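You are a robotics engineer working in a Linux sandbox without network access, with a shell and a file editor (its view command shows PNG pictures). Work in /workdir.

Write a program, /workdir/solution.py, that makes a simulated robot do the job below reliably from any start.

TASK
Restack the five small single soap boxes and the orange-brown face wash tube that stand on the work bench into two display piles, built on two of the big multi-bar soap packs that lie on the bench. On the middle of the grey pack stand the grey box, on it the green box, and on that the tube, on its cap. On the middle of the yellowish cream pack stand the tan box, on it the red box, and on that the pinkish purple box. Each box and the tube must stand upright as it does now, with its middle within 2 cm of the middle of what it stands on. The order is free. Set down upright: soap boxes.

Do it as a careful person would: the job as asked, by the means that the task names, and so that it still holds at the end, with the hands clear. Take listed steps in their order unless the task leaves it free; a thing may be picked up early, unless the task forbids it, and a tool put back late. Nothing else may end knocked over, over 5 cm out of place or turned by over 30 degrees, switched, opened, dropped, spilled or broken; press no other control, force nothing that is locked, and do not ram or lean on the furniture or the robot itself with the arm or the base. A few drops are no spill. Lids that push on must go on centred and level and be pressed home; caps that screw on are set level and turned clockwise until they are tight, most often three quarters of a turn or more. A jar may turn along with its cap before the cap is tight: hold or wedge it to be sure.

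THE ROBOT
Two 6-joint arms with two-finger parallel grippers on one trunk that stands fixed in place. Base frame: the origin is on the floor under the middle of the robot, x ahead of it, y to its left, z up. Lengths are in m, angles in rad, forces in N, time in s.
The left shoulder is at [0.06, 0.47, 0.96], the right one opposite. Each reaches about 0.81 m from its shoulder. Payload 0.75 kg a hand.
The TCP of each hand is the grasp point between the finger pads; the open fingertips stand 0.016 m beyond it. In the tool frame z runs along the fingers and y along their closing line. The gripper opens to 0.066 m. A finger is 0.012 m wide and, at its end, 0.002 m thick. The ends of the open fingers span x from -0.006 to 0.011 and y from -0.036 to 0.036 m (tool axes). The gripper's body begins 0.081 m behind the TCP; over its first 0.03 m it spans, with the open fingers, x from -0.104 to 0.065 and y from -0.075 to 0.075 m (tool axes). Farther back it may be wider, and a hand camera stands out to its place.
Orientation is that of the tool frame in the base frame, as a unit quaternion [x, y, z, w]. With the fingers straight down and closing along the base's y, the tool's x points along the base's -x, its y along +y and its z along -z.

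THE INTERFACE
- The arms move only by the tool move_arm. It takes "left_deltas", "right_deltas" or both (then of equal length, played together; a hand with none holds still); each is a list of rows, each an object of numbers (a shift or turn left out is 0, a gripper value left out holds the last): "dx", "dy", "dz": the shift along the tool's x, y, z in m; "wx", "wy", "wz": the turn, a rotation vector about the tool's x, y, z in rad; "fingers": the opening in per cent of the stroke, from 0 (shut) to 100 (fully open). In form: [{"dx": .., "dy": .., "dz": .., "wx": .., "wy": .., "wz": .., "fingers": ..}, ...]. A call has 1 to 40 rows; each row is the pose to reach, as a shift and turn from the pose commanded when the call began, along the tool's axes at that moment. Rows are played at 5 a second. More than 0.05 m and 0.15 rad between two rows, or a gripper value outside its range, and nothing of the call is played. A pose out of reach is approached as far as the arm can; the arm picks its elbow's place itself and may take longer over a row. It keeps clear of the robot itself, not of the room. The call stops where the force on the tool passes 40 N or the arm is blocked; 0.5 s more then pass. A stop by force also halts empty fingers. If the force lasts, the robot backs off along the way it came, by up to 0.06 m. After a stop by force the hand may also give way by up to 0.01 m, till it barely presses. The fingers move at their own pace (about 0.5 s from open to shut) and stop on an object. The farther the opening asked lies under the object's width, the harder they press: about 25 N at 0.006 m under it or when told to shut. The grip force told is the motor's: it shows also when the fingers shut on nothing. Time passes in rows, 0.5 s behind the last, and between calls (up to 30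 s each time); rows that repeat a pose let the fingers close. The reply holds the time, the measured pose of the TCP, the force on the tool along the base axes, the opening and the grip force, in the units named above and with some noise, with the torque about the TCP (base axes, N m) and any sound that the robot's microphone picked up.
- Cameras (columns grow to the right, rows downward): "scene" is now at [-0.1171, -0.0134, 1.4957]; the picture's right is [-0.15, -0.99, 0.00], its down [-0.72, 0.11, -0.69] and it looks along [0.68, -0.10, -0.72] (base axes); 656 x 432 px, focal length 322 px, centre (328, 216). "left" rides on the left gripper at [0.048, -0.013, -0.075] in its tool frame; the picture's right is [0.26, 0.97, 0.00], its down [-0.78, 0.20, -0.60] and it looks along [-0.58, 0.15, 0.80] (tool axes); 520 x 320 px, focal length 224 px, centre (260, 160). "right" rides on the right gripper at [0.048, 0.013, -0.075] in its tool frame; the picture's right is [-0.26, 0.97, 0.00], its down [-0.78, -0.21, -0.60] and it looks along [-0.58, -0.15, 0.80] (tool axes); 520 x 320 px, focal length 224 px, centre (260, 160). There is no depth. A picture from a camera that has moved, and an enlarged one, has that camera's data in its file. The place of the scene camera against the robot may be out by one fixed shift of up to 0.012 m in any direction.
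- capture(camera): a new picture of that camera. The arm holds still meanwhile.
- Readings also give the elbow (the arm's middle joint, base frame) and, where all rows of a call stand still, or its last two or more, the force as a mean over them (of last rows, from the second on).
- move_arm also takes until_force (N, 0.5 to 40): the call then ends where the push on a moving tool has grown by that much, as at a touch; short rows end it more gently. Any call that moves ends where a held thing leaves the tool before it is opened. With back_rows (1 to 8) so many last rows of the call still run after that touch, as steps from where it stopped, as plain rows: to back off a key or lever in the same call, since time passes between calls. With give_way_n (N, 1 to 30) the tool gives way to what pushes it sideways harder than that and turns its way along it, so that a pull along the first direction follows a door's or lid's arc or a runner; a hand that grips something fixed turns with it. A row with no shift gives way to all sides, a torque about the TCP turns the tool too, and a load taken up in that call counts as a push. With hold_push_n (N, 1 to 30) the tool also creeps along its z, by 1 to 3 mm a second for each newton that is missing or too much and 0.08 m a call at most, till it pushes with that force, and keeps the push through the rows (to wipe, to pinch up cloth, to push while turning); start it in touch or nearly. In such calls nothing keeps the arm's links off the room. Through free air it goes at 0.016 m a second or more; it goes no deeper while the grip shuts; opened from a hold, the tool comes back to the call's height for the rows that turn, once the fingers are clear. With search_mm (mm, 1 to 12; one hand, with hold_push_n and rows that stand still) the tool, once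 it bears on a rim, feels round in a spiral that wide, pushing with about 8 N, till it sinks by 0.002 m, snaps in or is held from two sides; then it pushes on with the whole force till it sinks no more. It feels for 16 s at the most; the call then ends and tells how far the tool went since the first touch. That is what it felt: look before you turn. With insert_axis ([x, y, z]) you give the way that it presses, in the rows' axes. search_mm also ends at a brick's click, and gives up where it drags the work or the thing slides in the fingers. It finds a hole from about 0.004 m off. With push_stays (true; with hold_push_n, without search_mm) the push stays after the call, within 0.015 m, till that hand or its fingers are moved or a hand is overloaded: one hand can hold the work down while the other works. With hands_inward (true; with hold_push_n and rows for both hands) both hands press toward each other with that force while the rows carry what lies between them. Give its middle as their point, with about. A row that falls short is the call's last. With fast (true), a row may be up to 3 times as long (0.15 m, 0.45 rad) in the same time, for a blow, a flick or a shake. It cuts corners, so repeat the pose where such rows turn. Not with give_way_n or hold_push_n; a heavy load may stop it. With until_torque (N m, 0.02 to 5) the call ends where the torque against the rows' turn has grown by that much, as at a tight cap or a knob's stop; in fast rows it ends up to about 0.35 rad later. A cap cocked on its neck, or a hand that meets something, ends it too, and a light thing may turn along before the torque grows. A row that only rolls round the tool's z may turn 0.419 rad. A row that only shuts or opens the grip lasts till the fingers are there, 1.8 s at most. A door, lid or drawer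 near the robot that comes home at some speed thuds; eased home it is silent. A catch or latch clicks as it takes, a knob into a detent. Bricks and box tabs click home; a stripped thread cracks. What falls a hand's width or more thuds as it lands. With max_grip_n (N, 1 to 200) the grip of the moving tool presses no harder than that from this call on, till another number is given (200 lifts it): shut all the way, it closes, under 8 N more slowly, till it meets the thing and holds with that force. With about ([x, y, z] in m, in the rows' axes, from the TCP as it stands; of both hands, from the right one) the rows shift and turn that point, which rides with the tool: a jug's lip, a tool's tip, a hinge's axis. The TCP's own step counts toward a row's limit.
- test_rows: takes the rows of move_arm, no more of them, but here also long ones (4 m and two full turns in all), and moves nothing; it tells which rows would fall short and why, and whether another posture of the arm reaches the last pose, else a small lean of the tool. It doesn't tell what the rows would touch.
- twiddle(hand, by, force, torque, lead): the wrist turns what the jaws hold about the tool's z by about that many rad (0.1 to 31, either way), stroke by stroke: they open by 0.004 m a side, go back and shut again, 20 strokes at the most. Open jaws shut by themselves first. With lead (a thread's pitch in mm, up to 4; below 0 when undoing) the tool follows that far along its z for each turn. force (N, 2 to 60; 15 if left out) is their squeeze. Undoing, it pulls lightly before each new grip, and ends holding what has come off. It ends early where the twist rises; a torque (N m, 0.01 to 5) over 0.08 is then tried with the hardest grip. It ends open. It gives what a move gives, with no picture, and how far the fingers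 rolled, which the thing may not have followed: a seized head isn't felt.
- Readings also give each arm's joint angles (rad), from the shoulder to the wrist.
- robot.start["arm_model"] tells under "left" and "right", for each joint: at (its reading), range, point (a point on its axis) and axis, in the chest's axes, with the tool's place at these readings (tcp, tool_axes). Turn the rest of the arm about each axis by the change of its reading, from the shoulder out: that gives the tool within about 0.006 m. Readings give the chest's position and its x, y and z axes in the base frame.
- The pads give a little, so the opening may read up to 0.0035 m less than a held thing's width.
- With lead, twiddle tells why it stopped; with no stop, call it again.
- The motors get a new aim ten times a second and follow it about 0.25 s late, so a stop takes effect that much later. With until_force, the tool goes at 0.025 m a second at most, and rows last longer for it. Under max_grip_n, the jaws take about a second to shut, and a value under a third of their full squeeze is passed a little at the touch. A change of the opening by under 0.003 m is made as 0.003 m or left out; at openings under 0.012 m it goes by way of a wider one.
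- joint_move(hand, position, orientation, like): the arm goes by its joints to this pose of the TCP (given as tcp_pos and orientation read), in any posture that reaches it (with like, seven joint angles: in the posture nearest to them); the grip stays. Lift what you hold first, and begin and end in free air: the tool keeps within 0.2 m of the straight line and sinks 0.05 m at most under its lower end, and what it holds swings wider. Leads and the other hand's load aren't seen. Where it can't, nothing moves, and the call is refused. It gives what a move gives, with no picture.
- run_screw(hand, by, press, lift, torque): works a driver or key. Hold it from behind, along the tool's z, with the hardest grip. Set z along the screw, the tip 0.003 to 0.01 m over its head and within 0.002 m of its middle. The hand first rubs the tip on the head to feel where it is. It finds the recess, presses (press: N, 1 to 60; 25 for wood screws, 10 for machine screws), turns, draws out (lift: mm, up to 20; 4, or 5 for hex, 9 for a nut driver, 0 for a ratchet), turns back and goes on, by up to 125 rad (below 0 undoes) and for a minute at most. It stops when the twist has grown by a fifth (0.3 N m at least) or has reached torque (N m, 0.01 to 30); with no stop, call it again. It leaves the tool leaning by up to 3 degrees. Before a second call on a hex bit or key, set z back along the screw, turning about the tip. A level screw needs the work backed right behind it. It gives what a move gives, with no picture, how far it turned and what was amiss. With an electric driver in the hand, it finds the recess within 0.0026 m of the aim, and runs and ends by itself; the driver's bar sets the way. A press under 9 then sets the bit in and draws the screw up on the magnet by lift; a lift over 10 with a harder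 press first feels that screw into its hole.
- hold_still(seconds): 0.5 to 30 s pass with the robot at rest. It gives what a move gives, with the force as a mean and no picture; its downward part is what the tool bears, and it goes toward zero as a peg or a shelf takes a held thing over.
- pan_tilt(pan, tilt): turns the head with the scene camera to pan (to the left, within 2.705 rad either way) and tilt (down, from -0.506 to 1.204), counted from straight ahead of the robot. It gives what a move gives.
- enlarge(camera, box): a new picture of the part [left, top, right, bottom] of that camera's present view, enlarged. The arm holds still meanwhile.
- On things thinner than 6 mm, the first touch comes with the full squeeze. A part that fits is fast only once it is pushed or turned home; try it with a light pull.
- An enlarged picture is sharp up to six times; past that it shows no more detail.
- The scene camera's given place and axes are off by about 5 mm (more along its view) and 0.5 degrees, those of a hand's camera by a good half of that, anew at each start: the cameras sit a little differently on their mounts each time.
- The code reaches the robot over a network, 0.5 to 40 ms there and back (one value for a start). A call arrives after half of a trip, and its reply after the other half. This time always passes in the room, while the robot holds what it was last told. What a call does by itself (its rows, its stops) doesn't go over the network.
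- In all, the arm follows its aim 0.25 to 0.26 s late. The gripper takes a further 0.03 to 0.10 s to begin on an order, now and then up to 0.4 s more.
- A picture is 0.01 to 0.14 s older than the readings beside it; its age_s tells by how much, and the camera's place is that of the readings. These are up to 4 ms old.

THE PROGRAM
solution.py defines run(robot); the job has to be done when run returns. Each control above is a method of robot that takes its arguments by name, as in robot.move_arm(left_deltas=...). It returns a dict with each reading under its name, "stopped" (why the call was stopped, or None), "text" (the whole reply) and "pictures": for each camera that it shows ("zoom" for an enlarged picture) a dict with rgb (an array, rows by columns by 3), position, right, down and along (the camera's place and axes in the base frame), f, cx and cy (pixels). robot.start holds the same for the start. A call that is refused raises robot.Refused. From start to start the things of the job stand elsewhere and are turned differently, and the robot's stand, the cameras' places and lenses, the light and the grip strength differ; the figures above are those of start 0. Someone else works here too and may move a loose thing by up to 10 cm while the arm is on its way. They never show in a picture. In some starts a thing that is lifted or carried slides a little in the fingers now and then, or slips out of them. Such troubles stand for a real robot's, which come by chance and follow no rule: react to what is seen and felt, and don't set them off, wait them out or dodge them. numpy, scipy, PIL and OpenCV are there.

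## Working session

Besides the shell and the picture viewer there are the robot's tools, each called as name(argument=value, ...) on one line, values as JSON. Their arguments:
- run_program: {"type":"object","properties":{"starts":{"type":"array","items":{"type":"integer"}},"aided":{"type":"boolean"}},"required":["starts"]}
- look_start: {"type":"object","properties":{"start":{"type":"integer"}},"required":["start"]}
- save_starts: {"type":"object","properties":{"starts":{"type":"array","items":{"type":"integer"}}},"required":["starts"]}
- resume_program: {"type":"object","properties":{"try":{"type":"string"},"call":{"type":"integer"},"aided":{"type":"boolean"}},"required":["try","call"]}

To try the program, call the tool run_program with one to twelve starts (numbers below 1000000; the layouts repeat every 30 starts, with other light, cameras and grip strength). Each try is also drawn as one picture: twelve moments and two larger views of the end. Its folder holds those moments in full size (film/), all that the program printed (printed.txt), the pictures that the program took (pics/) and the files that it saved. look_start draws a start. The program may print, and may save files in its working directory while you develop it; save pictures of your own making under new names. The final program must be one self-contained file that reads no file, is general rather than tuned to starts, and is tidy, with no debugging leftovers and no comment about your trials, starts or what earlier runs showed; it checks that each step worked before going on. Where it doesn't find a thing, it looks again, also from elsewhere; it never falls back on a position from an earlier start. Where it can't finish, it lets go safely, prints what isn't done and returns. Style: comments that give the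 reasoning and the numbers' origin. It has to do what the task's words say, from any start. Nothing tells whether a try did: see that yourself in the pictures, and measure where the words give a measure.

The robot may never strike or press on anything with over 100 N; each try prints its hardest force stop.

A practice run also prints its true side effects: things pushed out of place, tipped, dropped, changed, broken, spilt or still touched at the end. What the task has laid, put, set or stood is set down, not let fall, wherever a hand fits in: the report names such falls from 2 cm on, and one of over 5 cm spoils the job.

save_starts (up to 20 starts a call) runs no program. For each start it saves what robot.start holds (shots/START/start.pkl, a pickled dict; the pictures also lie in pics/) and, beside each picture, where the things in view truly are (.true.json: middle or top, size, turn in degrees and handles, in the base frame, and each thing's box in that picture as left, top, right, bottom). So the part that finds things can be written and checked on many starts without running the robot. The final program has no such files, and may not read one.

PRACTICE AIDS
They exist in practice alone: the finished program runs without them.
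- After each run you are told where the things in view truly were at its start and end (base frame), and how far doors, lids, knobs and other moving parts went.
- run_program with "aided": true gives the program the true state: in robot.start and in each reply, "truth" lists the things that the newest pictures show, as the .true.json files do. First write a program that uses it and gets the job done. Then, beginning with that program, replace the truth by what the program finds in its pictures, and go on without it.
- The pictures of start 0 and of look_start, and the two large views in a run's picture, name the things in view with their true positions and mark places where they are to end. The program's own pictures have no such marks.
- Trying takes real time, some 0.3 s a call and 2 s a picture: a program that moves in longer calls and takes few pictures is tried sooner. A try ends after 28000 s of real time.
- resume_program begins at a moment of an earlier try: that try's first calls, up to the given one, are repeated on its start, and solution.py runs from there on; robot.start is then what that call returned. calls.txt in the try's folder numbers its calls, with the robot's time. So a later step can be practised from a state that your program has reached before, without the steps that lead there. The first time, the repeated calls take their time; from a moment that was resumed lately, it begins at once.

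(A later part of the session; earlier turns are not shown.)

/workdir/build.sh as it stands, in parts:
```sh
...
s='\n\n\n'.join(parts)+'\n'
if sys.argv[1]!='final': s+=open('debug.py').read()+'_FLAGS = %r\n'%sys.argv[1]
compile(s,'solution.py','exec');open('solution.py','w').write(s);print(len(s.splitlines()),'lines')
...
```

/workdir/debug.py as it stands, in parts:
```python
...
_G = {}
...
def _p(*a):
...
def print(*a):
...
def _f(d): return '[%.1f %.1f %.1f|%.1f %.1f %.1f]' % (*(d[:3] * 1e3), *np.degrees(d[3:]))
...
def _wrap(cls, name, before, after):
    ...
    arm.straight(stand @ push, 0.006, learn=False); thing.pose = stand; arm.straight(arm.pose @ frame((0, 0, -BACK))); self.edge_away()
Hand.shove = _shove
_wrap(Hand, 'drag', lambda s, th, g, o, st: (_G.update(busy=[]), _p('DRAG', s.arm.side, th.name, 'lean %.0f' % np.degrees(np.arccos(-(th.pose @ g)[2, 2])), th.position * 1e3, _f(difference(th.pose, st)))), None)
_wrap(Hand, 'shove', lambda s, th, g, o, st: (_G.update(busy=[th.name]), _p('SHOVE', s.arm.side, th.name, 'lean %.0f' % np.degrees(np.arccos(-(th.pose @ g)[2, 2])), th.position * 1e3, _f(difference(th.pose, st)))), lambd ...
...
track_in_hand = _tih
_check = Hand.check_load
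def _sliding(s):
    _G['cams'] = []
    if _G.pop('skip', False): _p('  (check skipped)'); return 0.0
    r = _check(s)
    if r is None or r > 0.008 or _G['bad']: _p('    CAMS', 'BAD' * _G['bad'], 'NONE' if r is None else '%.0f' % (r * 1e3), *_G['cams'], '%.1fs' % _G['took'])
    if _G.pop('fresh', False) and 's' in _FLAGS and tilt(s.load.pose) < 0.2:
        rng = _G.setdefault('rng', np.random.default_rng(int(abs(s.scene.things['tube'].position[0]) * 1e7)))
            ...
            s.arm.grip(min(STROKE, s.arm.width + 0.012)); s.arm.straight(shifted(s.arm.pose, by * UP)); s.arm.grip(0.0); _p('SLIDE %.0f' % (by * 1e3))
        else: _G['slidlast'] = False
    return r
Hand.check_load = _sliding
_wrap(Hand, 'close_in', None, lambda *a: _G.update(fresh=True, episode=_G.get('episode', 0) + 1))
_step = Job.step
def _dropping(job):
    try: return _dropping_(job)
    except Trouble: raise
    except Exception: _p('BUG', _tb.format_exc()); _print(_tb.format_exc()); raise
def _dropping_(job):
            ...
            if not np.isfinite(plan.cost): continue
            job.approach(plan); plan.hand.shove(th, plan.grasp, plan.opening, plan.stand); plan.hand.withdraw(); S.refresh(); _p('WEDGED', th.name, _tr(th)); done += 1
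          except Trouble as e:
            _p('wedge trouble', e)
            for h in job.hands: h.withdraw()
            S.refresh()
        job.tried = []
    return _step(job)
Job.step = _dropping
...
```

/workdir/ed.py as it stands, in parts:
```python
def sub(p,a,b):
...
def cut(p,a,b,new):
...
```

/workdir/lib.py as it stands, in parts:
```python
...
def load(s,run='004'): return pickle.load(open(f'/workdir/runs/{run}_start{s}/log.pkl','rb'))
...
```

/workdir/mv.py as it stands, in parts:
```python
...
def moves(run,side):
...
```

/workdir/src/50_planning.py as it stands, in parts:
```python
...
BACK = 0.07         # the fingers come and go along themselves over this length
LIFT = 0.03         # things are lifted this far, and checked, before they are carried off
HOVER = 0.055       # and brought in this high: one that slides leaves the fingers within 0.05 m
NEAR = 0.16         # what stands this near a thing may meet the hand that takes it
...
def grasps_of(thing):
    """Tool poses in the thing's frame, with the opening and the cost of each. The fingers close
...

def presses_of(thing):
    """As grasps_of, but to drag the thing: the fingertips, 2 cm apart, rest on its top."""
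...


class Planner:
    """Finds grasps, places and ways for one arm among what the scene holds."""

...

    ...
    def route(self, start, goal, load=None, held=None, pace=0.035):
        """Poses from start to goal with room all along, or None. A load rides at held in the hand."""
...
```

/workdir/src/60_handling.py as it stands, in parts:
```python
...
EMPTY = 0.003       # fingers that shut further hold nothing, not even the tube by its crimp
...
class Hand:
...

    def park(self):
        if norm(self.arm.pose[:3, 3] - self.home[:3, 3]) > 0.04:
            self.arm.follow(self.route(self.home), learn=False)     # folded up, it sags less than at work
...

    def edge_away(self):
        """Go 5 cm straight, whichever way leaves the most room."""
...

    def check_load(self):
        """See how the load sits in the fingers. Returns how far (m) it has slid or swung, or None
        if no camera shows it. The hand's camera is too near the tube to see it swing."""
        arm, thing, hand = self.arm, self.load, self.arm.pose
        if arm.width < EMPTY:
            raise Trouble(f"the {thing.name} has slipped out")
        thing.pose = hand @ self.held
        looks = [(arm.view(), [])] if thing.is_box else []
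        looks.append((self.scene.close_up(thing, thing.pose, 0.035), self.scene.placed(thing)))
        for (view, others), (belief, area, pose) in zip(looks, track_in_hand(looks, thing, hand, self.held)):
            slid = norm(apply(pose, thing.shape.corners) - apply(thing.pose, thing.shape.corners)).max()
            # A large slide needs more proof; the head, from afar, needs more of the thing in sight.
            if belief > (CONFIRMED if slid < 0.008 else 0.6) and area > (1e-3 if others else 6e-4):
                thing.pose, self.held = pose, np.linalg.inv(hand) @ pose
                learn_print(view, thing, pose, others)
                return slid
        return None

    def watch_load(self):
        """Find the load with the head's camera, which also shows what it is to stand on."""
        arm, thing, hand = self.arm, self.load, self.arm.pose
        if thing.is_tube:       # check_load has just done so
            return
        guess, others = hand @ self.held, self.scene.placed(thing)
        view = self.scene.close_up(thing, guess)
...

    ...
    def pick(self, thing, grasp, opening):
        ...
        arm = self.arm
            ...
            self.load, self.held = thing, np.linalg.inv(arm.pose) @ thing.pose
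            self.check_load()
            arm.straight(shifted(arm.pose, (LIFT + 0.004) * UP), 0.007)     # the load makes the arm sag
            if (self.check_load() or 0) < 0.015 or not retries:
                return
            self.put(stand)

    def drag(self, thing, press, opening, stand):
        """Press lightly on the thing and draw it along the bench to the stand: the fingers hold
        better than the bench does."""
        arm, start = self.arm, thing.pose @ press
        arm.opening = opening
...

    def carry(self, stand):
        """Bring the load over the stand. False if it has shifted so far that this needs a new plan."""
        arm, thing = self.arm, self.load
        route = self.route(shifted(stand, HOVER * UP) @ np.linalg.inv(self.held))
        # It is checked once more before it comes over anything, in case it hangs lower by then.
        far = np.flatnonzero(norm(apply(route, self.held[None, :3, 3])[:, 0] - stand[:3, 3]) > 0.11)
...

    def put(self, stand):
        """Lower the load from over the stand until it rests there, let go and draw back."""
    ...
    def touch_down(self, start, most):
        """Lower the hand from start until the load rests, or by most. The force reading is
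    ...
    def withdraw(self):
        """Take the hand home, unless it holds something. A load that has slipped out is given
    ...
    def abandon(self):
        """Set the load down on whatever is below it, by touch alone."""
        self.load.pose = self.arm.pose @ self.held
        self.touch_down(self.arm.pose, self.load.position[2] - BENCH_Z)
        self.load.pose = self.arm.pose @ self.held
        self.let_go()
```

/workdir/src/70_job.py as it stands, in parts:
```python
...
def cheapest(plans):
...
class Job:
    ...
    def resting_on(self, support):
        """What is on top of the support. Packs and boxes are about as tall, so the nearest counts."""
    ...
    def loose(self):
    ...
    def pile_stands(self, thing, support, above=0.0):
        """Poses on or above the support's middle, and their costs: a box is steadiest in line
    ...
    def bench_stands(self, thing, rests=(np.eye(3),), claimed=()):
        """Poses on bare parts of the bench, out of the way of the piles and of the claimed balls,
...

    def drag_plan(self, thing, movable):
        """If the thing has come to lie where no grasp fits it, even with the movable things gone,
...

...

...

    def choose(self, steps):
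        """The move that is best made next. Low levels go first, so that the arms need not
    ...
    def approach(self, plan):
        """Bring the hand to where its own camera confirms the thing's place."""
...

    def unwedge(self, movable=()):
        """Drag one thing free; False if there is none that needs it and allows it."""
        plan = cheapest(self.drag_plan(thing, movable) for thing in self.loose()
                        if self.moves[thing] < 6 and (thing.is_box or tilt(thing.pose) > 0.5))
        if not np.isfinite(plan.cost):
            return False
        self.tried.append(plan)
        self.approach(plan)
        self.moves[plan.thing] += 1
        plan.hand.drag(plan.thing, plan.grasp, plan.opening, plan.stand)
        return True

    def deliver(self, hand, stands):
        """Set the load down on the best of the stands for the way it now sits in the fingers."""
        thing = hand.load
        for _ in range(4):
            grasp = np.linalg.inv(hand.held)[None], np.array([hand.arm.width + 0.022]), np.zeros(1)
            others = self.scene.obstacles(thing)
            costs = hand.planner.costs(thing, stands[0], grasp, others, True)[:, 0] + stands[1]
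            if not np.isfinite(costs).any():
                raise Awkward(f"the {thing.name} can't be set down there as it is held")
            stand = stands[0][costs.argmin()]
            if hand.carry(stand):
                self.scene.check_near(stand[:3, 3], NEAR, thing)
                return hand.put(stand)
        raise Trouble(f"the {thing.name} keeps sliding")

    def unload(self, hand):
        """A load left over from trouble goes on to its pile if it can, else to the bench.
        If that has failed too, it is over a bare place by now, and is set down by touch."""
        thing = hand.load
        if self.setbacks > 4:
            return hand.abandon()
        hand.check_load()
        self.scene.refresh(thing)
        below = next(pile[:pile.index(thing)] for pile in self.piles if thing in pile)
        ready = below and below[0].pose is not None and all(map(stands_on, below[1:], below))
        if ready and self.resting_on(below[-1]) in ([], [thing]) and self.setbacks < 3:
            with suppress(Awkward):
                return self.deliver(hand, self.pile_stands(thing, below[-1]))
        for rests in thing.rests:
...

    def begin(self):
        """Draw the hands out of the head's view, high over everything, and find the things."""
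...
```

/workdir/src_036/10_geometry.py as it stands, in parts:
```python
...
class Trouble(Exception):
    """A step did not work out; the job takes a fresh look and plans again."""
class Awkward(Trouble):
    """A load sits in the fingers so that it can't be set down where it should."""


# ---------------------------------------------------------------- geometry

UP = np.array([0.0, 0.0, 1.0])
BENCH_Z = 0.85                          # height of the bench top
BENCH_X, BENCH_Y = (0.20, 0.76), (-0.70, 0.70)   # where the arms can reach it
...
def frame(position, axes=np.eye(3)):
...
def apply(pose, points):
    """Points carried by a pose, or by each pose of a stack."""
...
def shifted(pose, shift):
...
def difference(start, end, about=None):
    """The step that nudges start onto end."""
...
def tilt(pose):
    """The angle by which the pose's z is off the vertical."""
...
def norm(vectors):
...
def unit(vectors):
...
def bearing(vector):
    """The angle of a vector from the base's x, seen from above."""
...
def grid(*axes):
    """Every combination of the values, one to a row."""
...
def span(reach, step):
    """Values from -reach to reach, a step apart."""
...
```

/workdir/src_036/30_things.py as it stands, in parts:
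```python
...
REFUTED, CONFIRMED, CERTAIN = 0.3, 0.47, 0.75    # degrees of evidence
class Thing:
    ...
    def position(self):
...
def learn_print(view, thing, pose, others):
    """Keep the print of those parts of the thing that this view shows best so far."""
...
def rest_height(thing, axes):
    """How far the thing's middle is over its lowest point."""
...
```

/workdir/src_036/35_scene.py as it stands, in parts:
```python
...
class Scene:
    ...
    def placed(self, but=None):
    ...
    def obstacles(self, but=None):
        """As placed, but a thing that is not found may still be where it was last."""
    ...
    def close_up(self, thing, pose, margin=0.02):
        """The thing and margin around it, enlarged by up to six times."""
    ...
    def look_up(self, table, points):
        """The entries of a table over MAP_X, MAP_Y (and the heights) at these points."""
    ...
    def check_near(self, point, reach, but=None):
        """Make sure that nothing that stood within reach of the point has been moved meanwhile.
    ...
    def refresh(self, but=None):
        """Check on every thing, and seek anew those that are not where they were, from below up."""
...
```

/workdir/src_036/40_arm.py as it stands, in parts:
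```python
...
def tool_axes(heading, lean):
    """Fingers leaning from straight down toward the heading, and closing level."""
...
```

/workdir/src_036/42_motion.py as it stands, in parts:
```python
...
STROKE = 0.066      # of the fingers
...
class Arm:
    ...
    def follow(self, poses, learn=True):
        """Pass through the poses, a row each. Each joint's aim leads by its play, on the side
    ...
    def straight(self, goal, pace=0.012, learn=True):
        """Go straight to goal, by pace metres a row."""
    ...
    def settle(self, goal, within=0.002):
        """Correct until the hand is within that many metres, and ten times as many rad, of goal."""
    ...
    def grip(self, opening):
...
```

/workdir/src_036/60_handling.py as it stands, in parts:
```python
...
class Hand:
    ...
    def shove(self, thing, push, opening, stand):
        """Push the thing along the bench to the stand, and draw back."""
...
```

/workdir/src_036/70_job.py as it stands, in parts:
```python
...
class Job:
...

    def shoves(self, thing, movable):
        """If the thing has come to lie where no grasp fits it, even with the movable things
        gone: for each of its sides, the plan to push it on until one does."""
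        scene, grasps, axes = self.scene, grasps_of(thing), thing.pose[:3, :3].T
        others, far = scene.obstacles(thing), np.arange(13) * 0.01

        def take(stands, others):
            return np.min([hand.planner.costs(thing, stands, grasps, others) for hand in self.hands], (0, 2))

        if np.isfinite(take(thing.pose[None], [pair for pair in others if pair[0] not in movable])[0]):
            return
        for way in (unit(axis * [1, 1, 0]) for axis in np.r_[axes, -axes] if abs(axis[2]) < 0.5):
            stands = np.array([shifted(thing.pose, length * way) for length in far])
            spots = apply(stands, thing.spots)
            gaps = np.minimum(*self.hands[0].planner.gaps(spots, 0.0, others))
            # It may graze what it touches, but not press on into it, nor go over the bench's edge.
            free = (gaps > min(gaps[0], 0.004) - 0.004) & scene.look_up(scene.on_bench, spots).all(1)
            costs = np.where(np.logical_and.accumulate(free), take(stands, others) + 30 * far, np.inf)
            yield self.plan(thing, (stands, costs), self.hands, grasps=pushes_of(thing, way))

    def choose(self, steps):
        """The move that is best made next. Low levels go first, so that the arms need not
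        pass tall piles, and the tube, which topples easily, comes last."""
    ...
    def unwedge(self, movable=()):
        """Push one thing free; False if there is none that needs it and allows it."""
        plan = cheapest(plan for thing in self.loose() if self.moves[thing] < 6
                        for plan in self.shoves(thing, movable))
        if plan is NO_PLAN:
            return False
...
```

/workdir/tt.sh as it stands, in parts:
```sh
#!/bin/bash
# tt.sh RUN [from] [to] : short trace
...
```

```bash
cd /workdir && cp -r src src_037 && python - <<'P'
from ed import *
cut('src/50_planning.py','def presses_of','class Planner','''def shoves_of(thing, way):
    """As grasps_of, but to move the thing that way along the bench. The fingertips push it from
    behind, too low to tip it, and if there is room 2 cm apart, so that it doesn't swerve.
    Or they bear down on its top and drag it; they hold there only if they are steep."""
    behind = thing.position + way * ((thing.shape.corners @ (way @ thing.pose[:3, :3])).min() - 0.008)
    top = thing.position + UP * (rest_height(thing, -thing.pose[:3, :3]) - 0.014)
    kinds = [(np.r_[behind[:2], BENCH_Z + 0.018], swing, lean, opening, cost)
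             for opening, cost in ((0.02, 0), (0.004, 2))
             for swing, lean in grid(span(0.9, 0.3), (0.5, 0.7, 0.9))]
    kinds += [(top, swing, lean, 0.02, 6 + 10 * lean) for swing, lean in grid(span(3, 0.5), (0.25, 0.55))]
    shoves = [(np.linalg.inv(thing.pose) @ frame(tips, tool_axes(bearing(way) + swing + half, sign * lean))
               @ frame((0, 0, -0.016)), opening, cost)
              for tips, swing, lean, opening, cost in kinds for half, sign in ((0, 1), (np.pi, -1))]
    return tuple(map(np.array, zip(*shoves)))


''')
cut('src/60_handling.py','    def drag(self','    def carry(self','''    def shove(self, thing, contact, opening, stand):
        """Move the thing along the bench to the stand, with the fingertips."""
        arm, start, way = self.arm, thing.pose @ contact, stand[:3, 3] - thing.position
        arm.opening = opening
        arm.follow(self.route(start @ frame((0, 0, -BACK))))
        self.scene.check_near(thing.position, NEAR)
        arm.settle(start @ frame((0, 0, -0.025)))
        arm.straight(start, 0.006, learn=False)
        arm.follow([shifted(start, share * way) for share in np.linspace(0, 1, 20)], learn=False)
        thing.pose = stand
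        arm.straight(arm.pose @ frame((0, 0, -BACK)))
        self.edge_away()        # the fingers need more room to open again

''')
cut('src/70_job.py','    def drag_plan(self','    def choose(self','''    def shoves(self, thing, movable):
        """If the thing has come to lie where no grasp fits it, even with the movable things gone,
        the plans to shove it on until one does. It goes lengthwise, which doesn't tip it."""
        scene, grasps, axes = self.scene, grasps_of(thing), thing.pose[:3, :3]
        others, far = scene.obstacles(thing), np.arange(15) * 0.01

        def take(stands, others):
            return np.min([hand.planner.costs(thing, stands, grasps, others) for hand in self.hands], (0, 2))

        if np.isfinite(take(thing.pose[None], [pair for pair in others if pair[0] not in movable])[0]):
            return
        along = unit(axes[:, np.argmax(thing.size * (np.abs(axes[2]) < 0.5))] * [1, 1, 0])
        for way in along, -along:
            stands = np.array([shifted(thing.pose, length * way) for length in far])
            spots = apply(stands, thing.spots)
            gaps = np.minimum(*self.hands[0].planner.gaps(spots, 0.0, others))
            # It may graze what it touches, but not press on into it, nor go over the bench's edge.
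            free = (gaps > min(gaps[0], 0.004) - 0.004) & scene.look_up(scene.on_bench, spots).all(1)
            costs = np.where(np.logical_and.accumulate(free), take(stands, others) + 30 * far, np.inf)
            yield self.plan(thing, (stands, costs), self.hands, grasps=shoves_of(thing, way))

''')
cut('src/70_job.py','    def unwedge(self','    def begin(self','''    def unwedge(self, movable=()):
        """Shove one thing free; False if there is none that needs it and allows it."""
        plan = cheapest(plan for thing in self.loose() if self.moves[thing] < 6
                        for plan in self.shoves(thing, movable))
        if not np.isfinite(plan.cost):
            return False
        self.tried.append(plan)
        self.approach(plan)
        self.moves[plan.thing] += 1
        plan.hand.shove(plan.thing, plan.grasp, plan.opening, plan.stand)
        return True

    def best_stand(self, hand, stands):
        """The best of the stands for the way the load now sits in the fingers."""
        thing, grasp = hand.load, (np.linalg.inv(hand.held)[None], np.array([hand.arm.width + 0.022]))
        costs = hand.planner.costs(thing, stands[0], grasp, self.scene.obstacles(thing), True)[:, 0] + stands[1]
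        if not np.isfinite(costs).any():
            raise Awkward(f"the {thing.name} can't be set down there as it is held")
        return stands[0][costs.argmin()]

    def deliver(self, hand, stands):
        for _ in range(4):
            stand = self.best_stand(hand, stands)
            if hand.carry(stand):
                self.scene.check_near(stand[:3, 3], NEAR, hand.load)
                return hand.put(stand)
        raise Trouble(f"the {hand.load.name} keeps sliding")

    def havens(self, thing):
        """Stands for a load left over from trouble: on its pile if that is ready, else on the bench."""
        below = next(pile[:pile.index(thing)] for pile in self.piles if thing in pile)
        ready = below and below[0].pose is not None and all(map(stands_on, below[1:], below))
        if ready and self.resting_on(below[-1]) in ([], [thing]) and self.setbacks < 3:
            yield self.pile_stands(thing, below[-1])
        for rests in thing.rests:
            yield self.bench_stands(thing, rests)

    def unload(self, hand):
        """Set down a load left over from trouble; by touch if it dangles or nothing else has worked."""
        thing = hand.load
        if self.setbacks > 4:
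            return hand.abandon()
        self.scene.refresh(thing)
        with suppress(Dangling):
            hand.check_load()
            for stands in self.havens(thing):
                with suppress(Awkward):
                    return self.deliver(hand, stands)
        # Hanging by a corner, a box reaches 6 cm lower than it did.
        hand.held = np.linalg.inv(hand.arm.pose) @ shifted(thing.pose, -0.06 * UP)
        with suppress(Awkward):
            hand.arm.follow(hand.route_over(self.best_stand(hand, self.bench_stands(thing))))
        hand.abandon()

''')
sub('src/10_geometry.py','''it should."""

''','''it should."""


class Dangling(Trouble):
    """A box has slid so far that it swings by a corner, or is not to be seen in the fingers at all."""

''')
cut('src/60_handling.py','    def check_load(self','    def watch_load','''    def check_load(self):
        """See how the load sits in the fingers, and return how far (m) it has slid or swung. The
        hand's camera is too near the tube to see that; where the head can't either, this is None."""
        arm, thing, hand = self.arm, self.load, self.arm.pose
        if arm.width < EMPTY:
            raise Trouble(f"the {thing.name} has slipped out")
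        thing.pose = hand @ self.held
        looks = [(arm.view(), [])] if thing.is_box else []
        looks.append((self.scene.close_up(thing, thing.pose, 0.035), self.scene.placed(thing)))
        results = track_in_hand(looks, thing, hand, self.held)
        disputed = any(belief < REFUTED and area > 2e-3 for belief, area, _ in results)
        for (view, others), (belief, area, pose) in zip(looks, results):
            slid = norm(apply(pose, thing.shape.corners) - apply(thing.pose, thing.shape.corners)).max()
            needed = CERTAIN if disputed else 0.6 if slid > 0.008 else CONFIRMED
            firm = thing.is_tube or norm(difference(thing.pose, pose)[3:]) < 0.35
            if firm and belief > needed and area > (1e-3 if others else 6e-4):      # the head is farther off
                thing.pose, self.held = pose, np.linalg.inv(hand) @ pose
                learn_print(view, thing, pose, others)
                return slid
        if thing.is_box:
            raise Dangling(f"the {thing.name} is no longer firm in the fingers")
        return None

''')
sub('src/60_handling.py','''            self.check_load()
            arm.straight(shifted(arm.pose, (LIFT + 0.004) * UP), 0.007)     # the load makes the arm sag
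            if (self.check_load() or 0) < 0.015 or not retries:
                return
            self.put(stand)
''','''            try:
                self.check_load()
                arm.straight(shifted(arm.pose, (LIFT + 0.004) * UP), 0.007)     # the load makes the arm sag
                if (self.check_load() or 0) < 0.015 or not retries:
                    return
                self.put(stand)
            except Dangling:
                self.abandon()      # its old place is right below
                raise
''')
sub('src/60_handling.py','''        route = self.route(shifted(stand, HOVER * UP) @ np.linalg.inv(self.held))
''','''        route = self.route_over(stand)
''')
sub('src/60_handling.py','''    def park(self):
''','''    def route_over(self, stand):
        return self.route(shifted(stand, HOVER * UP) @ np.linalg.inv(self.held))

    def park(self):
''')
sub('src/60_handling.py','''        self.load.pose = self.arm.pose @ self.held
        self.touch_down(self.arm.pose, self.load.position[2] - BENCH_Z)
''','''        self.touch_down(self.arm.pose, self.arm.pose[2, 3] - BENCH_Z - 0.016)
''')
sub('src/70_job.py','''        plan = cheapest(plan for thing in self.loose() if self.moves[thing] < 6
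                        for plan in self.shoves(thing, movable))
''','''        low = [thing for thing in self.loose() if thing.is_box or tilt(thing.pose) > 0.5]   # no standing tube
        plan = cheapest(plan for thing in low if self.moves[thing] < 6 for plan in self.shoves(thing, movable))
''')
# practice helpers
sub('debug.py',"Hand.shove = _shove\n","Hand.push = _shove\n")
sub('debug.py',"plan.hand.shove(th","plan.hand.push(th")
cut('debug.py',"_wrap(Hand, 'drag'","_tih0 =","""_wrap(Hand, 'shove', lambda s, th, g, o, st: (_G.update(busy=[]), _p('SHOVE', s.arm.side, th.name, 'lean %.0f' % np.degrees(np.arccos(-(th.pose @ g)[2, 2])), 'z %.3f' % (th.pose @ g)[2, 3], o, th.position * 1e3, _f(difference(th.pose, st)))), None)
_wrap(Hand, 'abandon', lambda s: _p('ABANDON', s.arm.pose[:3, 3] * 1e3), lambda b, r, s: _p('  abandoned', s.arm.pose[:3, 3] * 1e3))
""")
sub('debug.py',"""    r = _check(s)
""","""    try: r = _check(s)
    except Dangling: _p('    CAMS DANGLING', *_G['cams']); raise
""")
sub('debug.py',"""        else: _G['slidlast'] = False
""","""        else: _G['slidlast'] = False
    elif _G.pop('fresh2', False) and 'c' in _FLAGS and s.load.is_box and tilt(s.load.pose) < 0.2 and not _G.get('c' + s.load.name):
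        rng = _G.setdefault('rng', np.random.default_rng(int(abs(s.scene.things['tube'].position[0]) * 1e7)))
        if rng.random() < 0.6:
            _G['c' + s.load.name] = True; P = s.load.pose; tip = s.arm.pose[:3, 3] + 0.016 * s.arm.pose[:3, 2]
            goal = apply(P, np.array([[-np.sign(s.arm.pose[:3, 2] @ P[:3, 0]) * rng.uniform(0.015, 0.033), 0, 0.032 - rng.uniform(0.002, 0.007)]]))[0]
            _G['skip'] = rng.random() < 0.6
            s.arm.grip(min(STROKE, s.arm.width + 0.012)); g = shifted(s.arm.pose, goal - tip); s.arm.straight(g); s.arm.settle(g); s.arm.grip(0.0); _p('CORNER', (goal - tip) * 1e3)
""")
sub('debug.py',"_G.update(fresh=True,","_G.update(fresh=True, fresh2=True,")
sub('debug.py',"""            _p('wedge trouble', e)
            for h in job.hands: h.withdraw()
""","""            _p('wedge trouble', e)
            for h in job.hands:
                h.withdraw()
                if h.load is not None: job.unload(h); h.withdraw()
""")
P
grep -n "'shove'" debug.py | cut -c1-60; ./build.sh xc; awk 'length>110' src/*.py
```

```text
107:_wrap(Hand, 'shove', lambda s, th, g, o, st: (_G.update(
2379 lines
        plan = cheapest(plan for thing in low if self.moves[thing] < 6 for plan in self.shoves(thing, movable))
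        costs = hand.planner.costs(thing, stands[0], grasp, self.scene.obstacles(thing), True)[:, 0] + stands[1]
```

```bash
cd /workdir && python - <<'P'
from ed import *
sub('src/70_job.py','''        self.scene.refresh(thing)
        with suppress(Dangling):
            hand.check_load()
''','''        with suppress(Dangling):
            hand.check_load()
            self.scene.refresh(thing)
''')
sub('src/70_job.py','''        low = [thing for thing in self.loose() if thing.is_box or tilt(thing.pose) > 0.5]   # no standing tube
        plan = cheapest(plan for thing in low if self.moves[thing] < 6 for plan in self.shoves(thing, movable))
''','''        steady = [thing for thing in self.loose() if thing.is_box or tilt(thing.pose) > 0.5]
        plan = cheapest(plan for thing in steady if self.moves[thing] < 6
                        for plan in self.shoves(thing, movable))
''')
sub('src/70_job.py','''        thing, grasp = hand.load, (np.linalg.inv(hand.held)[None], np.array([hand.arm.width + 0.022]))
        costs = hand.planner.costs(thing, stands[0], grasp, self.scene.obstacles(thing), True)[:, 0] + stands[1]
''','''        thing, others = hand.load, self.scene.obstacles(hand.load)
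        grasp = np.linalg.inv(hand.held)[None], np.array([hand.arm.width + 0.022])
        costs = hand.planner.costs(thing, stands[0], grasp, others, True)[:, 0] + stands[1]
''')
P
./build.sh xc; awk 'length>110' src/*.py
```

```text
2381 lines
```

run_program(starts=[176,14,5,9], aided=true)

```text
start 176: the program ran to its end; ended at 657 s after 586 calls; force stops 0; side effects: none; picture: runs/038_start176/film.png
truly, at the start (base frame, m): menthol soap box middle [0.46, 0.196, 0.882], turned 90.0 degrees; dusty rose soap pack middle [0.635, 0.232, 0.879], turned 96.0 degrees; shea soap box middle [0.434, 0.044, 0.882], turned 90.0 degrees; dusty lemon soap pack middle [0.508, -0.129, 0.878], turned -110.0 degrees; aloe soap box middle [0.564, 0.349, 0.882], turned 90.0 degrees; tulsi soap box middle [0.523, -0.293, 0.882], turned 90.0 degrees; honey soap box middle [0.578, -0.428, 0.882], turned 90.0 degrees; clay face wash tube middle [0.555, 0.445, 0.935], turned 158.0 degrees
truly, at the end (base frame, m): menthol soap box middle [0.636, 0.23, 0.941], turned 126.0 degrees; dusty rose soap pack middle [0.635, 0.232, 0.879], turned 96.0 degrees; shea soap box middle [0.51, -0.126, 0.938], turned 56.0 degrees; dusty lemon soap pack middle [0.508, -0.129, 0.878], turned -110.0 degrees; aloe soap box middle [0.637, 0.23, 1.005], turned -54.0 degrees; tulsi soap box middle [0.512, -0.126, 1.002], turned 41.0 degrees; honey soap box middle [0.515, -0.126, 1.066], turned 49.0 degrees; clay face wash tube middle [0.637, 0.23, 1.122], turned 126.0 degrees
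truly, parts that move: stamp's sprung foot slides from 0 (shut) to 12 (open) mm: -0 at the start, -0 to -0 on the way, -0 at the end; scan key slides from 0 (shut) to 2 (open) mm: -0 at the start, -0 to -0 on the way, -0 at the end; spray bottle trigger turns from 0 (shut) to 20 (open) degrees: -0 at the start, -0 to -0 on the way, -0 at the end; top pedestal drawer slides from 0 (shut) to 455 (open) mm: 0 at the start, 0 to 0 on the way, 0 at the end; label printer lid turns from 0 (shut) to 105 (open) degrees: -0 at the start, -0 to -0 on the way, -0 at the end
Trouble: the grey box is no longer firm in the fingers.
Both piles stand.

start 14: the program ran to its end; ended at 747 s after 643 calls; force stops 0; side effects: dusty lemon was pushed out of place; picture: runs/038_start14/film.png
truly, at the start (base frame, m): menthol soap box middle [0.399, 0.17, 0.882], turned 90.0 degrees; dusty rose soap pack middle [0.491, 0.131, 0.879], turned -10.0 degrees; shea soap box middle [0.372, -0.119, 0.882], turned 90.0 degrees; dusty lemon soap pack middle [0.483, -0.113, 0.878], turned -84.0 degrees; aloe soap box middle [0.34, 0.306, 0.882], turned 90.0 degrees; tulsi soap box middle [0.319, -0.183, 0.882], turned 90.0 degrees; honey soap box middle [0.495, -0.38, 0.882], turned 90.0 degrees; clay face wash tube middle [0.451, 0.512, 0.935], turned 121.0 degrees
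truly, at the end (base frame, m): menthol soap box middle [0.492, 0.131, 0.941], turned -62.0 degrees; dusty rose soap pack middle [0.491, 0.131, 0.879], turned -10.0 degrees; shea soap box middle [0.571, -0.115, 0.938], turned 39.0 degrees; dusty lemon soap pack middle [0.571, -0.118, 0.878], turned -88.0 degrees; aloe soap box middle [0.493, 0.13, 1.005], turned 125.0 degrees; tulsi soap box middle [0.572, -0.114, 1.002], turned -133.0 degrees; honey soap box middle [0.576, -0.116, 1.066], turned 39.0 degrees; clay face wash tube middle [0.496, 0.131, 1.122], turned 102.0 degrees
truly, parts that move: stamp's sprung foot slides from 0 (shut) to 12 (open) mm: -0 at the start, -0 to -0 on the way, -0 at the end; label printer lid turns from 0 (shut) to 105 (open) degrees: -0 at the start, -0 to -0 on the way, -0 at the end; spray bottle trigger turns from 0 (shut) to 20 (open) degrees: -0 at the start, -0 to -0 on the way, -0 at the end; scan key slides from 0 (shut) to 2 (open) mm: -0 at the start, -0 to -0 on the way, -0 at the end; kitchen scale tare button slides from 0 (shut) to 2 (open) mm: -0 at the start, -0 to -0 on the way, -0 at the end; print key slides from 0 (shut) to 2 (open) mm: -0 at the start, -0 to -0 on the way, -0 at the end; top pedestal drawer slides from 0 (shut) to 455 (open) mm: 0 at the start, 0 to 0 on the way, 0 at the end
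Trouble: the grey box is no longer firm in the fingers.
Trouble: the green box is no longer firm in the fingers.
Trouble: the tan box is no longer firm in the fingers.
Both piles stand.

start 5: the program ran to its end; ended at 664 s after 598 calls; force stops 0; side effects: none; picture: runs/038_start5/film.png
truly, at the start (base frame, m): menthol soap box middle [0.384, 0.073, 0.882], turned 90.0 degrees; dusty rose soap pack middle [0.497, -0.039, 0.879], turned 121.0 degrees; shea soap box middle [0.308, -0.195, 0.882], turned 90.0 degrees; dusty lemon soap pack middle [0.5, -0.17, 0.878], turned 90.0 degrees; aloe soap box middle [0.354, 0.197, 0.882], turned 90.0 degrees; tulsi soap box middle [0.515, -0.344, 0.882], turned 90.0 degrees; honey soap box middle [0.385, -0.48, 0.882], turned 90.0 degrees; clay face wash tube middle [0.444, 0.366, 0.935], turned -105.0 degrees; shelf care card middle [0.62, -0.32, 0.85], turned -90.0 degrees
truly, at the end (base frame, m): menthol soap box middle [0.499, -0.04, 0.941], turned 69.0 degrees; dusty rose soap pack middle [0.497, -0.039, 0.879], turned 121.0 degrees; shea soap box middle [0.502, -0.168, 0.938], turned 60.0 degrees; dusty lemon soap pack middle [0.5, -0.17, 0.878], turned 90.0 degrees; aloe soap box middle [0.501, -0.039, 1.005], turned -65.0 degrees; tulsi soap box middle [0.506, -0.17, 1.002], turned 60.0 degrees; honey soap box middle [0.509, -0.172, 1.066], turned 60.0 degrees; clay face wash tube middle [0.504, -0.04, 1.122], turned 115.0 degrees
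truly, parts that move: stamp's sprung foot slides from 0 (shut) to 12 (open) mm: -0 at the start, -0 to -0 on the way, -0 at the end; label printer lid turns from 0 (shut) to 105 (open) degrees: -0 at the start, -0 to -0 on the way, -0 at the end; scan key slides from 0 (shut) to 2 (open) mm: -0 at the start, -0 to -0 on the way, -0 at the end; kitchen scale tare button slides from 0 (shut) to 2 (open) mm: -0 at the start, -0 to -0 on the way, -0 at the end; print key slides from 0 (shut) to 2 (open) mm: -0 at the start, -0 to -0 on the way, -0 at the end; top pedestal drawer slides from 0 (shut) to 455 (open) mm: 0 at the start, 0 to 0 on the way, 0 at the end; spray bottle trigger turns from 0 (shut) to 20 (open) degrees: -0 at the start, -0 to -0 on the way, -0 at the end
Trouble: the right arm fell short (stopped in row 6 (right hand): the held thing left the tool; the commanded pose is now the measured one).
Trouble: the tan box is no longer firm in the fingers.
Both piles stand.

start 9: the program ran to its end; ended at 603 s after 547 calls; force stops 0; side effects: none; picture: runs/038_start9/film.png
truly, at the start (base frame, m): menthol soap box middle [0.463, 0.02, 0.882], turned 90.0 degrees; dusty rose soap pack middle [0.444, 0.153, 0.879], turned 7.0 degrees; shea soap box middle [0.394, -0.071, 0.882], turned 90.0 degrees; dusty lemon soap pack middle [0.502, -0.137, 0.878], turned 165.0 degrees; aloe soap box middle [0.342, 0.218, 0.882], turned 90.0 degrees; tulsi soap box middle [0.361, -0.282, 0.882], turned 90.0 degrees; honey soap box middle [0.507, -0.362, 0.882], turned 90.0 degrees; clay face wash tube middle [0.445, 0.452, 0.935], turned 172.0 degrees
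truly, at the end (base frame, m): menthol soap box middle [0.445, 0.151, 0.941], turned 61.0 degrees; dusty rose soap pack middle [0.444, 0.153, 0.879], turned 7.0 degrees; shea soap box middle [0.503, -0.136, 0.938], turned 60.0 degrees; dusty lemon soap pack middle [0.502, -0.137, 0.878], turned 165.0 degrees; aloe soap box middle [0.445, 0.151, 1.005], turned 61.0 degrees; tulsi soap box middle [0.504, -0.135, 1.002], turned 60.0 degrees; honey soap box middle [0.506, -0.136, 1.066], turned -128.0 degrees; clay face wash tube middle [0.447, 0.152, 1.122], turned -171.0 degrees
truly, parts that move: stamp's sprung foot slides from 0 (shut) to 12 (open) mm: -0 at the start, -0 to -0 on the way, -0 at the end; label printer lid turns from 0 (shut) to 105 (open) degrees: -0 at the start, -0 to -0 on the way, -0 at the end; kitchen scale tare button slides from 0 (shut) to 2 (open) mm: -0 at the start, -0 to -0 on the way, -0 at the end; scan key slides from 0 (shut) to 2 (open) mm: -0 at the start, -0 to -0 on the way, -0 at the end; print key slides from 0 (shut) to 2 (open) mm: -0 at the start, -0 to -0 on the way, -0 at the end; top pedestal drawer slides from 0 (shut) to 455 (open) mm: 0 at the start, 0 to 0 on the way, 0 at the end
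Trouble: the tan box is no longer firm in the fingers.
Trouble: the green box is no longer firm in the fingers.
Trouble: the purple box is no longer firm in the fingers.
Both piles stand.
```

```bash
cd /workdir && for r in 14 176 5 9; do echo == $r; W=150 ./tt.sh 038_start$r | grep  "CORNER\|ABAND\|aband\|SAYS\|truth\|BUG\|find\|CAMS\|stopped\|skipped" | awk '/truth/{k=$5$6; if(k==p){next}; p=k} /CORNER/{p=""} {print}' | head -36; done
```

```text
== 14
 83 103.9 CORNER [ 0.1 30.5 31.4]
 84 105.7   (check skipped)
 87 110.0     CAMS DANGLING b0.47 a50 e[-11.   8.   5.] b0.38 a89 e[-9.  7.  1.]
 87 110.0 SAYS Trouble: the grey box is no longer firm in the fingers.
 89 110.0     CAMS DANGLING b0.60 a52 e[-6.  5.  0.] b0.39 a89 e[-9.  6.  1.]
 90 121.1 ABANDON [ 490.6  360.3 1008.6]
124 154.4   abandoned [472.  390.2 975.8]
139 159.3   find grey box 1.74 known err [-1.  -0.5 -0.3] tilt 0/0.0 [0.507, 0.322, 0.882] 0
209 268.2 CORNER [-0.  31.5 42.5]
210 269.9   (check skipped)
213 273.5     CAMS DANGLING b0.27 a46 e[-5. 18. -2.] b0.33 a74 e[-7. 22.  1.]
213 273.5 SAYS Trouble: the green box is no longer firm in the fingers.
215 273.5     CAMS DANGLING b0.14 a43 e[-4. 14.  2.] b0.33 a74 e[-8. 23.  1.]
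216 287.7 ABANDON [489.5 360.3 994.4]
245 317.2   abandoned [468.8 396.  972. ]
260 323.6   find green box 1.69 known err [-0.9 -0.3 -0.3] tilt 0/0.0 [0.506, 0.319, 0.882] 0
333 422.6 CORNER [  0.3 -11.   45.8]
334 424.4   (check skipped)
337 429.2     CAMS  49 b1.22 a57 e[0. 1. 0.] b1.28 a33 e[-1.  2.  2.] 3.6s
388 485.3 !! truth: cream pack moved [0.483, -0.113, 0.878] -> [0.57, -0.118, 0.878] yaw -84.0->-88.0 tilt 0
389 485.3     CAMS DANGLING b1.04 a17 e[5. 5. 1.] b0.40 a100 e[2. 1. 1.]
389 485.3 SAYS Trouble: the tan box is no longer firm in the fingers.
391 485.3     CAMS DANGLING b0.98 a17 e[5. 6. 1.] b0.07 a105 e[ 3.  6. -6.]
392 498.7 ABANDON [ 385.1 -290.3 1010.6]
409 517.3   abandoned [ 361.  -303.8 1041.3]
423 521.4   find cream pack 1.77 known err [-0.2  1.2 -0.5] tilt 0/0.0 [0.571, -0.118, 0.878] 0
425 521.4   find tan box 1.55 known err [ 1.4  0.2 -0.3] tilt 0/0.0 [0.337, -0.325, 0.882] 0
643 744.6 SAYS Both piles stand.
== 176
 80  99.2 CORNER [ 0.8 37.9 36.6]
 81 100.9   (check skipped)
 84 103.5     CAMS DANGLING b0.33 a31 e[ -9.  26. -10.] b0.16 a75 e[-7. 27. -8.]
 84 103.5 SAYS Trouble: the grey box is no longer firm in the fingers.
 86 103.5     CAMS DANGLING b0.41 a2 e[-14.  57.  56.] b0.04 a35 e[-15.  52.  64.]
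 87 116.9 ABANDON [579.4  40.1 995.3]
117 149.7   abandoned [553.5  82.  969.6]
134 155.6   find grey box 1.60 known err [ 0.2 -0.1 -0.3] tilt 0/0.0 [0.59, 0.001, 0.882] 0
213 259.2     CAMS  21 b0.97 a41 e[ 0. -1.  2.] b1.35 a62 e[ 0. -0. -1.] 5.0s
231 280.7 !! truth: tan box moved [0.434, 0.047, 0.882] -> [0.434, 0.048, 0.912] yaw 91.0->91.0 tilt 0
288 341.5 CORNER [  0.  -28.1  40.9]
289 343.3   (check skipped)
292 346.5     CAMS  57 b0.71 a53 e[-1. -1. -6.] b1.41 a81 e[0. 0. 0.] 5.1s
295 356.9     CAMS  10 b1.24 a56 e[ 0.  1. -0.] b1.25 a100 e[ 0. -0.  0.] 5.4s
346 413.3 CORNER [  0.3 -32.7  41.3]
349 415.0     CAMS  53 b1.14 a29 e[ 0. -1. -0.] b0.42 a104 e[  1. -14.  -0.] 4.7s
381 446.9 !! truth: purple box moved [0.58, -0.427, 0.882] -> [0.58, -0.428, 0.912] yaw 90.0->90.0 tilt 0
586 653.8 SAYS Both piles stand.
== 5
 80  94.2 CORNER [  0.1 -33.9  27.3]
 81  96.5 !! stopped  6 (right hand): the held thing left the tool; the commanded pose is now the measured one
 82  97.2 SAYS Trouble: the right arm fell short ( 6 (right hand): the held thing left the tool; the commanded pose is now the measured one).
 97 103.7   find grey box 1.79 known err [ 1.3  0.5 -0.3] tilt 0/0.0 [0.384, 0.056, 0.882] 0
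117 127.1     CAMS  23 b0.91 a40 e[ 1.  0. -0.] b1.22 a60 e[1. 0. 1.] 5.1s
142 155.8 !! truth: grey box moved [0.386, 0.057, 0.882] -> [0.385, 0.056, 0.912] yaw 90.0->91.0 tilt 0
201 228.9 CORNER [ 0.7 36.8 31. ]
202 230.7   (check skipped)
205 234.8     CAMS DANGLING b0.04 a41 e[-33.  27.  30.] b0.10 a70 e[-29.  27.  21.]
205 234.8 SAYS Trouble: the tan box is no longer firm in the fingers.
207 234.8     CAMS DANGLING b0.00 a45 e[-28.  23.  33.] b0.30 a63 e[-21.  18.  20.]
209 253.6 ABANDON [ 401.  -319.  1010.6]
244 288.7   abandoned [ 420.8 -318.9  986. ]
263 300.3   find tan box 1.31 known err [-2.2  0.7 -0.3] tilt 0/0.0 [0.355, -0.317, 0.882] 0
393 446.4 CORNER [ -0.1 -30.3  43.4]
394 448.1   (check skipped)
397 452.8     CAMS BAD 53 b1.10 a49 e[-3. -1. -0.] b0.50 a75 e[ -6. -11.   1.] 5.0s
451 516.2 CORNER [ 1.1 24.3 42.2]
452 517.9   (check skipped)
455 522.1     CAMS BAD 49 b1.15 a56 e[ 3.  0. -0.] b0.58 a32 e[10.  5.  4.] 3.0s
504 571.1     CAMS BAD 1 b1.17 a19 e[ 2.  2. -1.] b1.08 a13 e[ 7. -0. -3.] 0.5s
557 624.1     CAMS  NONE b0.37 a0 e[ 4. -4.  0.] 2.3s
559 628.2     CAMS  NONE b1.04 a3 e[ 4. -2.  1.] 0.3s
598 661.2 SAYS Both piles stand.
== 9
133 164.5 CORNER [  0.1 -37.4  42.6]
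136 166.2     CAMS DANGLING b0.39 a47 e[  2. -23.  -1.] b0.27 a74 e[  2. -25.  -2.]
136 166.2 ABANDON [ 400.2 -104.5  957.8]
152 190.7   abandoned [ 401.  -128.5  990.9]
152 190.7 SAYS Trouble: the tan box is no longer firm in the fingers.
168 196.4   find tan box 1.81 known err [-0.4 -0.3 -0.3] tilt 0/0.0 [0.398, -0.068, 0.882] 0
241 278.2 CORNER [ 0.4 35.7 38.2]
244 279.9     CAMS DANGLING b0.81 a14 e[  1.   9. -15.] b0.03 a80 e[ 0. 17. -8.]
244 279.9 ABANDON [348.2 255.9 952.5]
260 302.8   abandoned [350.  308.  959.1]
260 302.8 SAYS Trouble: the green box is no longer firm in the fingers.
277 310.0   find green box 1.80 known err [ 0.5 -0.2 -0.3] tilt 0/0.0 [0.347, 0.216, 0.882] 0
351 383.8 CORNER [ -0.1 -32.3  44.8]
352 385.6   (check skipped)
355 389.0     CAMS BAD 56 b0.89 a52 e[-0. -5. -3.] b0.48 a76 e[ -2. -12.  -1.] 4.8s
408 453.3 CORNER [ 0.5 39.9 44.1]
411 455.1     CAMS DANGLING b0.24 a44 e[-1. 29.  3.] b0.45 a91 e[-1. 13. -0.]
411 455.1 ABANDON [ 511.2 -318.1  956.7]
427 476.7   abandoned [ 511.9 -284.4  979. ]
427 476.7 SAYS Trouble: the purple box is no longer firm in the fingers.
445 484.4   find purple box 1.85 known err [-1.1  0.5 -0.3] tilt 0/0.0 [0.508, -0.361, 0.882] 0
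547 600.6 SAYS Both piles stand.
```

```bash
cd /workdir && W=170 ./tt.sh 038_start14 318 392 | grep -v "  sight"; python - <<'P'
import pickle,numpy as np
log,_=pickle.load(open('runs/038_start14/log.pkl','rb'))
for i in range(362,390):
    k,kw,d=log[i]
    if k!='move_arm': continue
    s=list(kw)[0].split('_')[0]
    r=kw[s+'_deltas']
    print(i+1,len(r),d.get(s+'_tcp_pos'),d.get(s+'_ft_force'),d.get(s+'_grip_width'))
P
```

```text
318 406.5 PICK right red box lean 15 head 90 [-18.   0.   0.] 0.066
329 416.6   load [-0.1 -0.5 0.0|-0.1 0.2 -0.2] b1.14 a52 w36.3 err [ 0.2 -0.9 -0.4] tilt 0/0.2
333 422.6 CORNER [  0.3 -11.   45.8]
334 424.4   (check skipped)
337 429.2   load [0.8 -0.6 48.2|-0.0 -0.6 0.1] b1.22 a57 w36.3 err [0.4 0.5 0.3] tilt 0/0.4
337 429.2     CAMS  49 b1.22 a57 e[0. 1. 0.] b1.28 a33 e[-1.  2.  2.] 3.6s
340 437.3   load [0.1 0.5 0.3|-0.0 0.0 0.1] b1.18 a57 w36.3 err [ 3.2 -0.4  0.4] tilt 0/0.4
340 437.3 PUT [ 400.  -520.   881.7]
341 437.3   watch [-0.5 0.1 -0.4|-0.1 0.0 -0.0] b1.35 a83 err [ 1.7 -0.3  0. ] tilt 0/0.3 [ 400.2 -518.4  936. ]
344 440.2   load [-0.8 -0.0 0.1|0.0 2.4 -0.0] b1.16 a57 w36.3 err [1.8 0.1 1. ] tilt 3/2.4
345 440.2   watch [-0.7 0.6 -0.2|-0.0 0.1 -0.0] b1.24 a83 err [1.1 0.7 0.8] tilt 3/2.5 [ 397.6 -521.4  900.8]
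348 442.4   load [0.0 -0.1 -0.4|0.0 0.2 -0.0] b1.13 a57 w36.3 err [1.8 0.9 0.6] tilt 1/0.4
349 442.4   watch [-0.2 0.1 -0.2|-0.0 0.0 -0.0] b1.25 a83 err [1.5 1.  0.4] tilt 1/0.5 [ 400.  -520.1  887.4]
352 446.7   letgo [1.7 -0.1 0.3|0.1 -0.6 -0.1]
367 455.4 plan tan box -> tan box 10.2 48
371 469.2 PICK right tan box lean 23 head 90 [-18.   0.  12.] 0.055
383 478.8   load [-0.4 -1.2 0.3|-0.1 -0.1 -0.1] b1.10 a55 w36.3 err [ 0.8 -0.5 -0.4] tilt 0/0.1
386 481.1   load [-0.1 0.3 0.0|0.0 0.0 -0.0] b1.08 a55 w36.3 err [ 0.2  0.2 -0.1] tilt 0/0.5
388 485.3 !! truth: cream pack moved [0.483, -0.113, 0.878] -> [0.57, -0.118, 0.878] yaw -84.0->-88.0 tilt 0
389 485.3     CAMS DANGLING b1.04 a17 e[5. 5. 1.] b0.40 a100 e[2. 1. 1.]
389 485.3 SAYS Trouble: the tan box is no longer firm in the fingers.
391 485.3     CAMS DANGLING b0.98 a17 e[5. 6. 1.] b0.07 a105 e[ 3.  6. -6.]
392 498.7 ABANDON [ 385.1 -290.3 1010.6]
368 22 [0.3724, -0.1888, 0.9727] [-11.3, -8.9, -2.5] 0.066
372 6 [0.3716, -0.1585, 0.9585] [-7.2, -6.1, 1.4] 0.055
376 4 [0.3695, -0.1502, 0.9278] [2.1, 0.8, 6.3] 0.055
377 2 [0.3716, -0.1493, 0.9282] [-12.5, -8.7, -2.5] 0.055
379 5 [0.3718, -0.133, 0.8928] [-1.6, -1.3, 4.1] 0.055
381 2 [0.3723, -0.1325, 0.8928] [0.5, -0.2, 5.9] 0.0363
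384 6 [0.3722, -0.1329, 0.9232] [0.1, -0.3, -11.5] 0.0363
387 15 [0.4736, -0.1245, 1.0066] [-19.1, -11.5, -5.9] 0.0363
```

```bash
cd /workdir && python - <<'P'
import pickle,numpy as np
from scipy.spatial.transform import Rotation as R
log,_=pickle.load(open('runs/038_start14/log.pkl','rb'))
d0=log[383][2]; Rm=R.from_quat(d0['right_orientation']).as_matrix(); p=np.array(d0['right_tcp_pos'])
for r in log[386][1]['right_deltas']:
    print(np.round((p+Rm@[r['dx'],r['dy'],r['dz']])*1e3), np.round(np.degrees(Rm@[r['wx'],r['wy'],r['wz']])))
print({k:v for k,v in log[386][2].items() if k not in('pictures','truth')})
for i in (384,385,387,388,389,390):
    print(i+1,log[i][0],[(t['name'][:12],t['centre'],t['yaw'],t['tilt']) for t in log[i][2].get('truth',[]) if 'shea' in t['name'] or 'lemon' in t['name']])
n=0
P
ls runs/038_start14/pics | grep png | awk -F_ '$1>420 && $1<480' | tr '\n' ' '; grep -c . runs/038_start14/calls.txt
```

```text
[ 372. -133.  928.] [ 0. -0. -0.]
[ 372. -133.  937.] [ 0. -0. -0.]
[ 372. -133.  952.] [ 0. -0. -0.]
[ 372. -133.  970.] [ 0. -0. -0.]
[ 372. -133.  994.] [ 0. -0. -0.]
[ 384. -133.  986.] [-1.  2. -3.]
[ 400. -130.  986.] [-1.  1. -6.]
[ 416. -129.  986.] [ -1.   1. -10.]
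[ 431. -127.  986.] [ -1.   1. -14.]
[ 447. -126.  985.] [ -1.   1. -17.]
[ 458. -126.  985.] [ -1.   1. -20.]
[ 468. -126.  985.] [ -1.   1. -22.]
[ 474. -126.  985.] [ -1.   1. -24.]
[ 477. -126.  985.] [ -1.   1. -25.]
[ 477. -126.  985.] [ -1.   1. -25.]
{'stopped': None, 't': 485.3, 'left_tcp_pos': [0.2506, 0.4631, 1.172], 'left_orientation': [-0.004, 0.999, 0.025, 0.023], 'left_ft_force': [1.3, 0.2, 0.1], 'left_moment': [-0.02, 0.01, 0.0], 'left_grip_width': 0.066, 'left_grip_force': 0.0, 'left_joint angles': [0.094, -0.503, 0.0, 1.663, -0.059, 1.941, 0.079], 'left_elbow': [-0.0322, 0.479, 1.252], 'right_tcp_pos': [0.4736, -0.1245, 1.0066], 'right_orientation': [-0.53, 0.824, 0.105, 0.173], 'right_ft_force': [-19.1, -11.5, -5.9], 'right_moment': [0.22, -0.14, -0.05], 'right_grip_width': 0.0363, 'right_grip_force': 32.6, 'right_joint angles': [0.627, 0.389, 0.0, 1.265, 0.209, 1.133, -0.574], 'right_elbow': [0.1971, -0.3711, 1.2151], "right joints allow a turn about the tool's z of": [3.491, -2.443], 'chest position': [-0.0001, 0.0, 0.96], 'chest axes': [[1.0, 0.0, 0.0001], [0.0, 1.0, 0.0], [-0.0001, 0.0, 1.0]], 'head pan, tilt': [0.002, 0.801]}
385 capture [('shea soap bo', [0.373, -0.119, 0.912], 91.0, 0), ('dusty lemon ', [0.483, -0.113, 0.878], -84.0, 0)]
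386 enlarge [('shea soap bo', [0.373, -0.119, 0.912], 91.0, 0), ('dusty lemon ', [0.483, -0.113, 0.878], -84.0, 0)]
388 capture [('shea soap bo', [0.472, -0.129, 0.939], 68.0, 52), ('dusty lemon ', [0.57, -0.118, 0.878], -88.0, 0)]
389 enlarge [('shea soap bo', [0.472, -0.129, 0.939], 68.0, 52), ('dusty lemon ', [0.57, -0.118, 0.878], -88.0, 0)]
390 capture [('shea soap bo', [0.473, -0.129, 0.939], 68.0, 52), ('dusty lemon ', [0.57, -0.118, 0.878], -88.0, 0)]
391 enlarge [('shea soap bo', [0.473, -0.129, 0.939], 68.0, 52), ('dusty lemon ', [0.57, -0.118, 0.878], -88.0, 0)]
422_right.png 423_zoom.png 425_right.png 426_zoom.png 428_right.png 429_zoom.png 430_right.png 431_zoom.png 453_zoom.png 454_zoom.png 455_zoom.png 456_zoom.png 457_zoom.png 458_zoom.png 459_zoom.png 460_zoom.png 461_zoom.png 462_zoom.png 463_zoom.png 464_zoom.png 466_zoom.png 467_zoom.png 469_zoom.png 470_right.png 472_zoom.png 473_right.png 475_right.png 477_right.png 479_right.png 643
```

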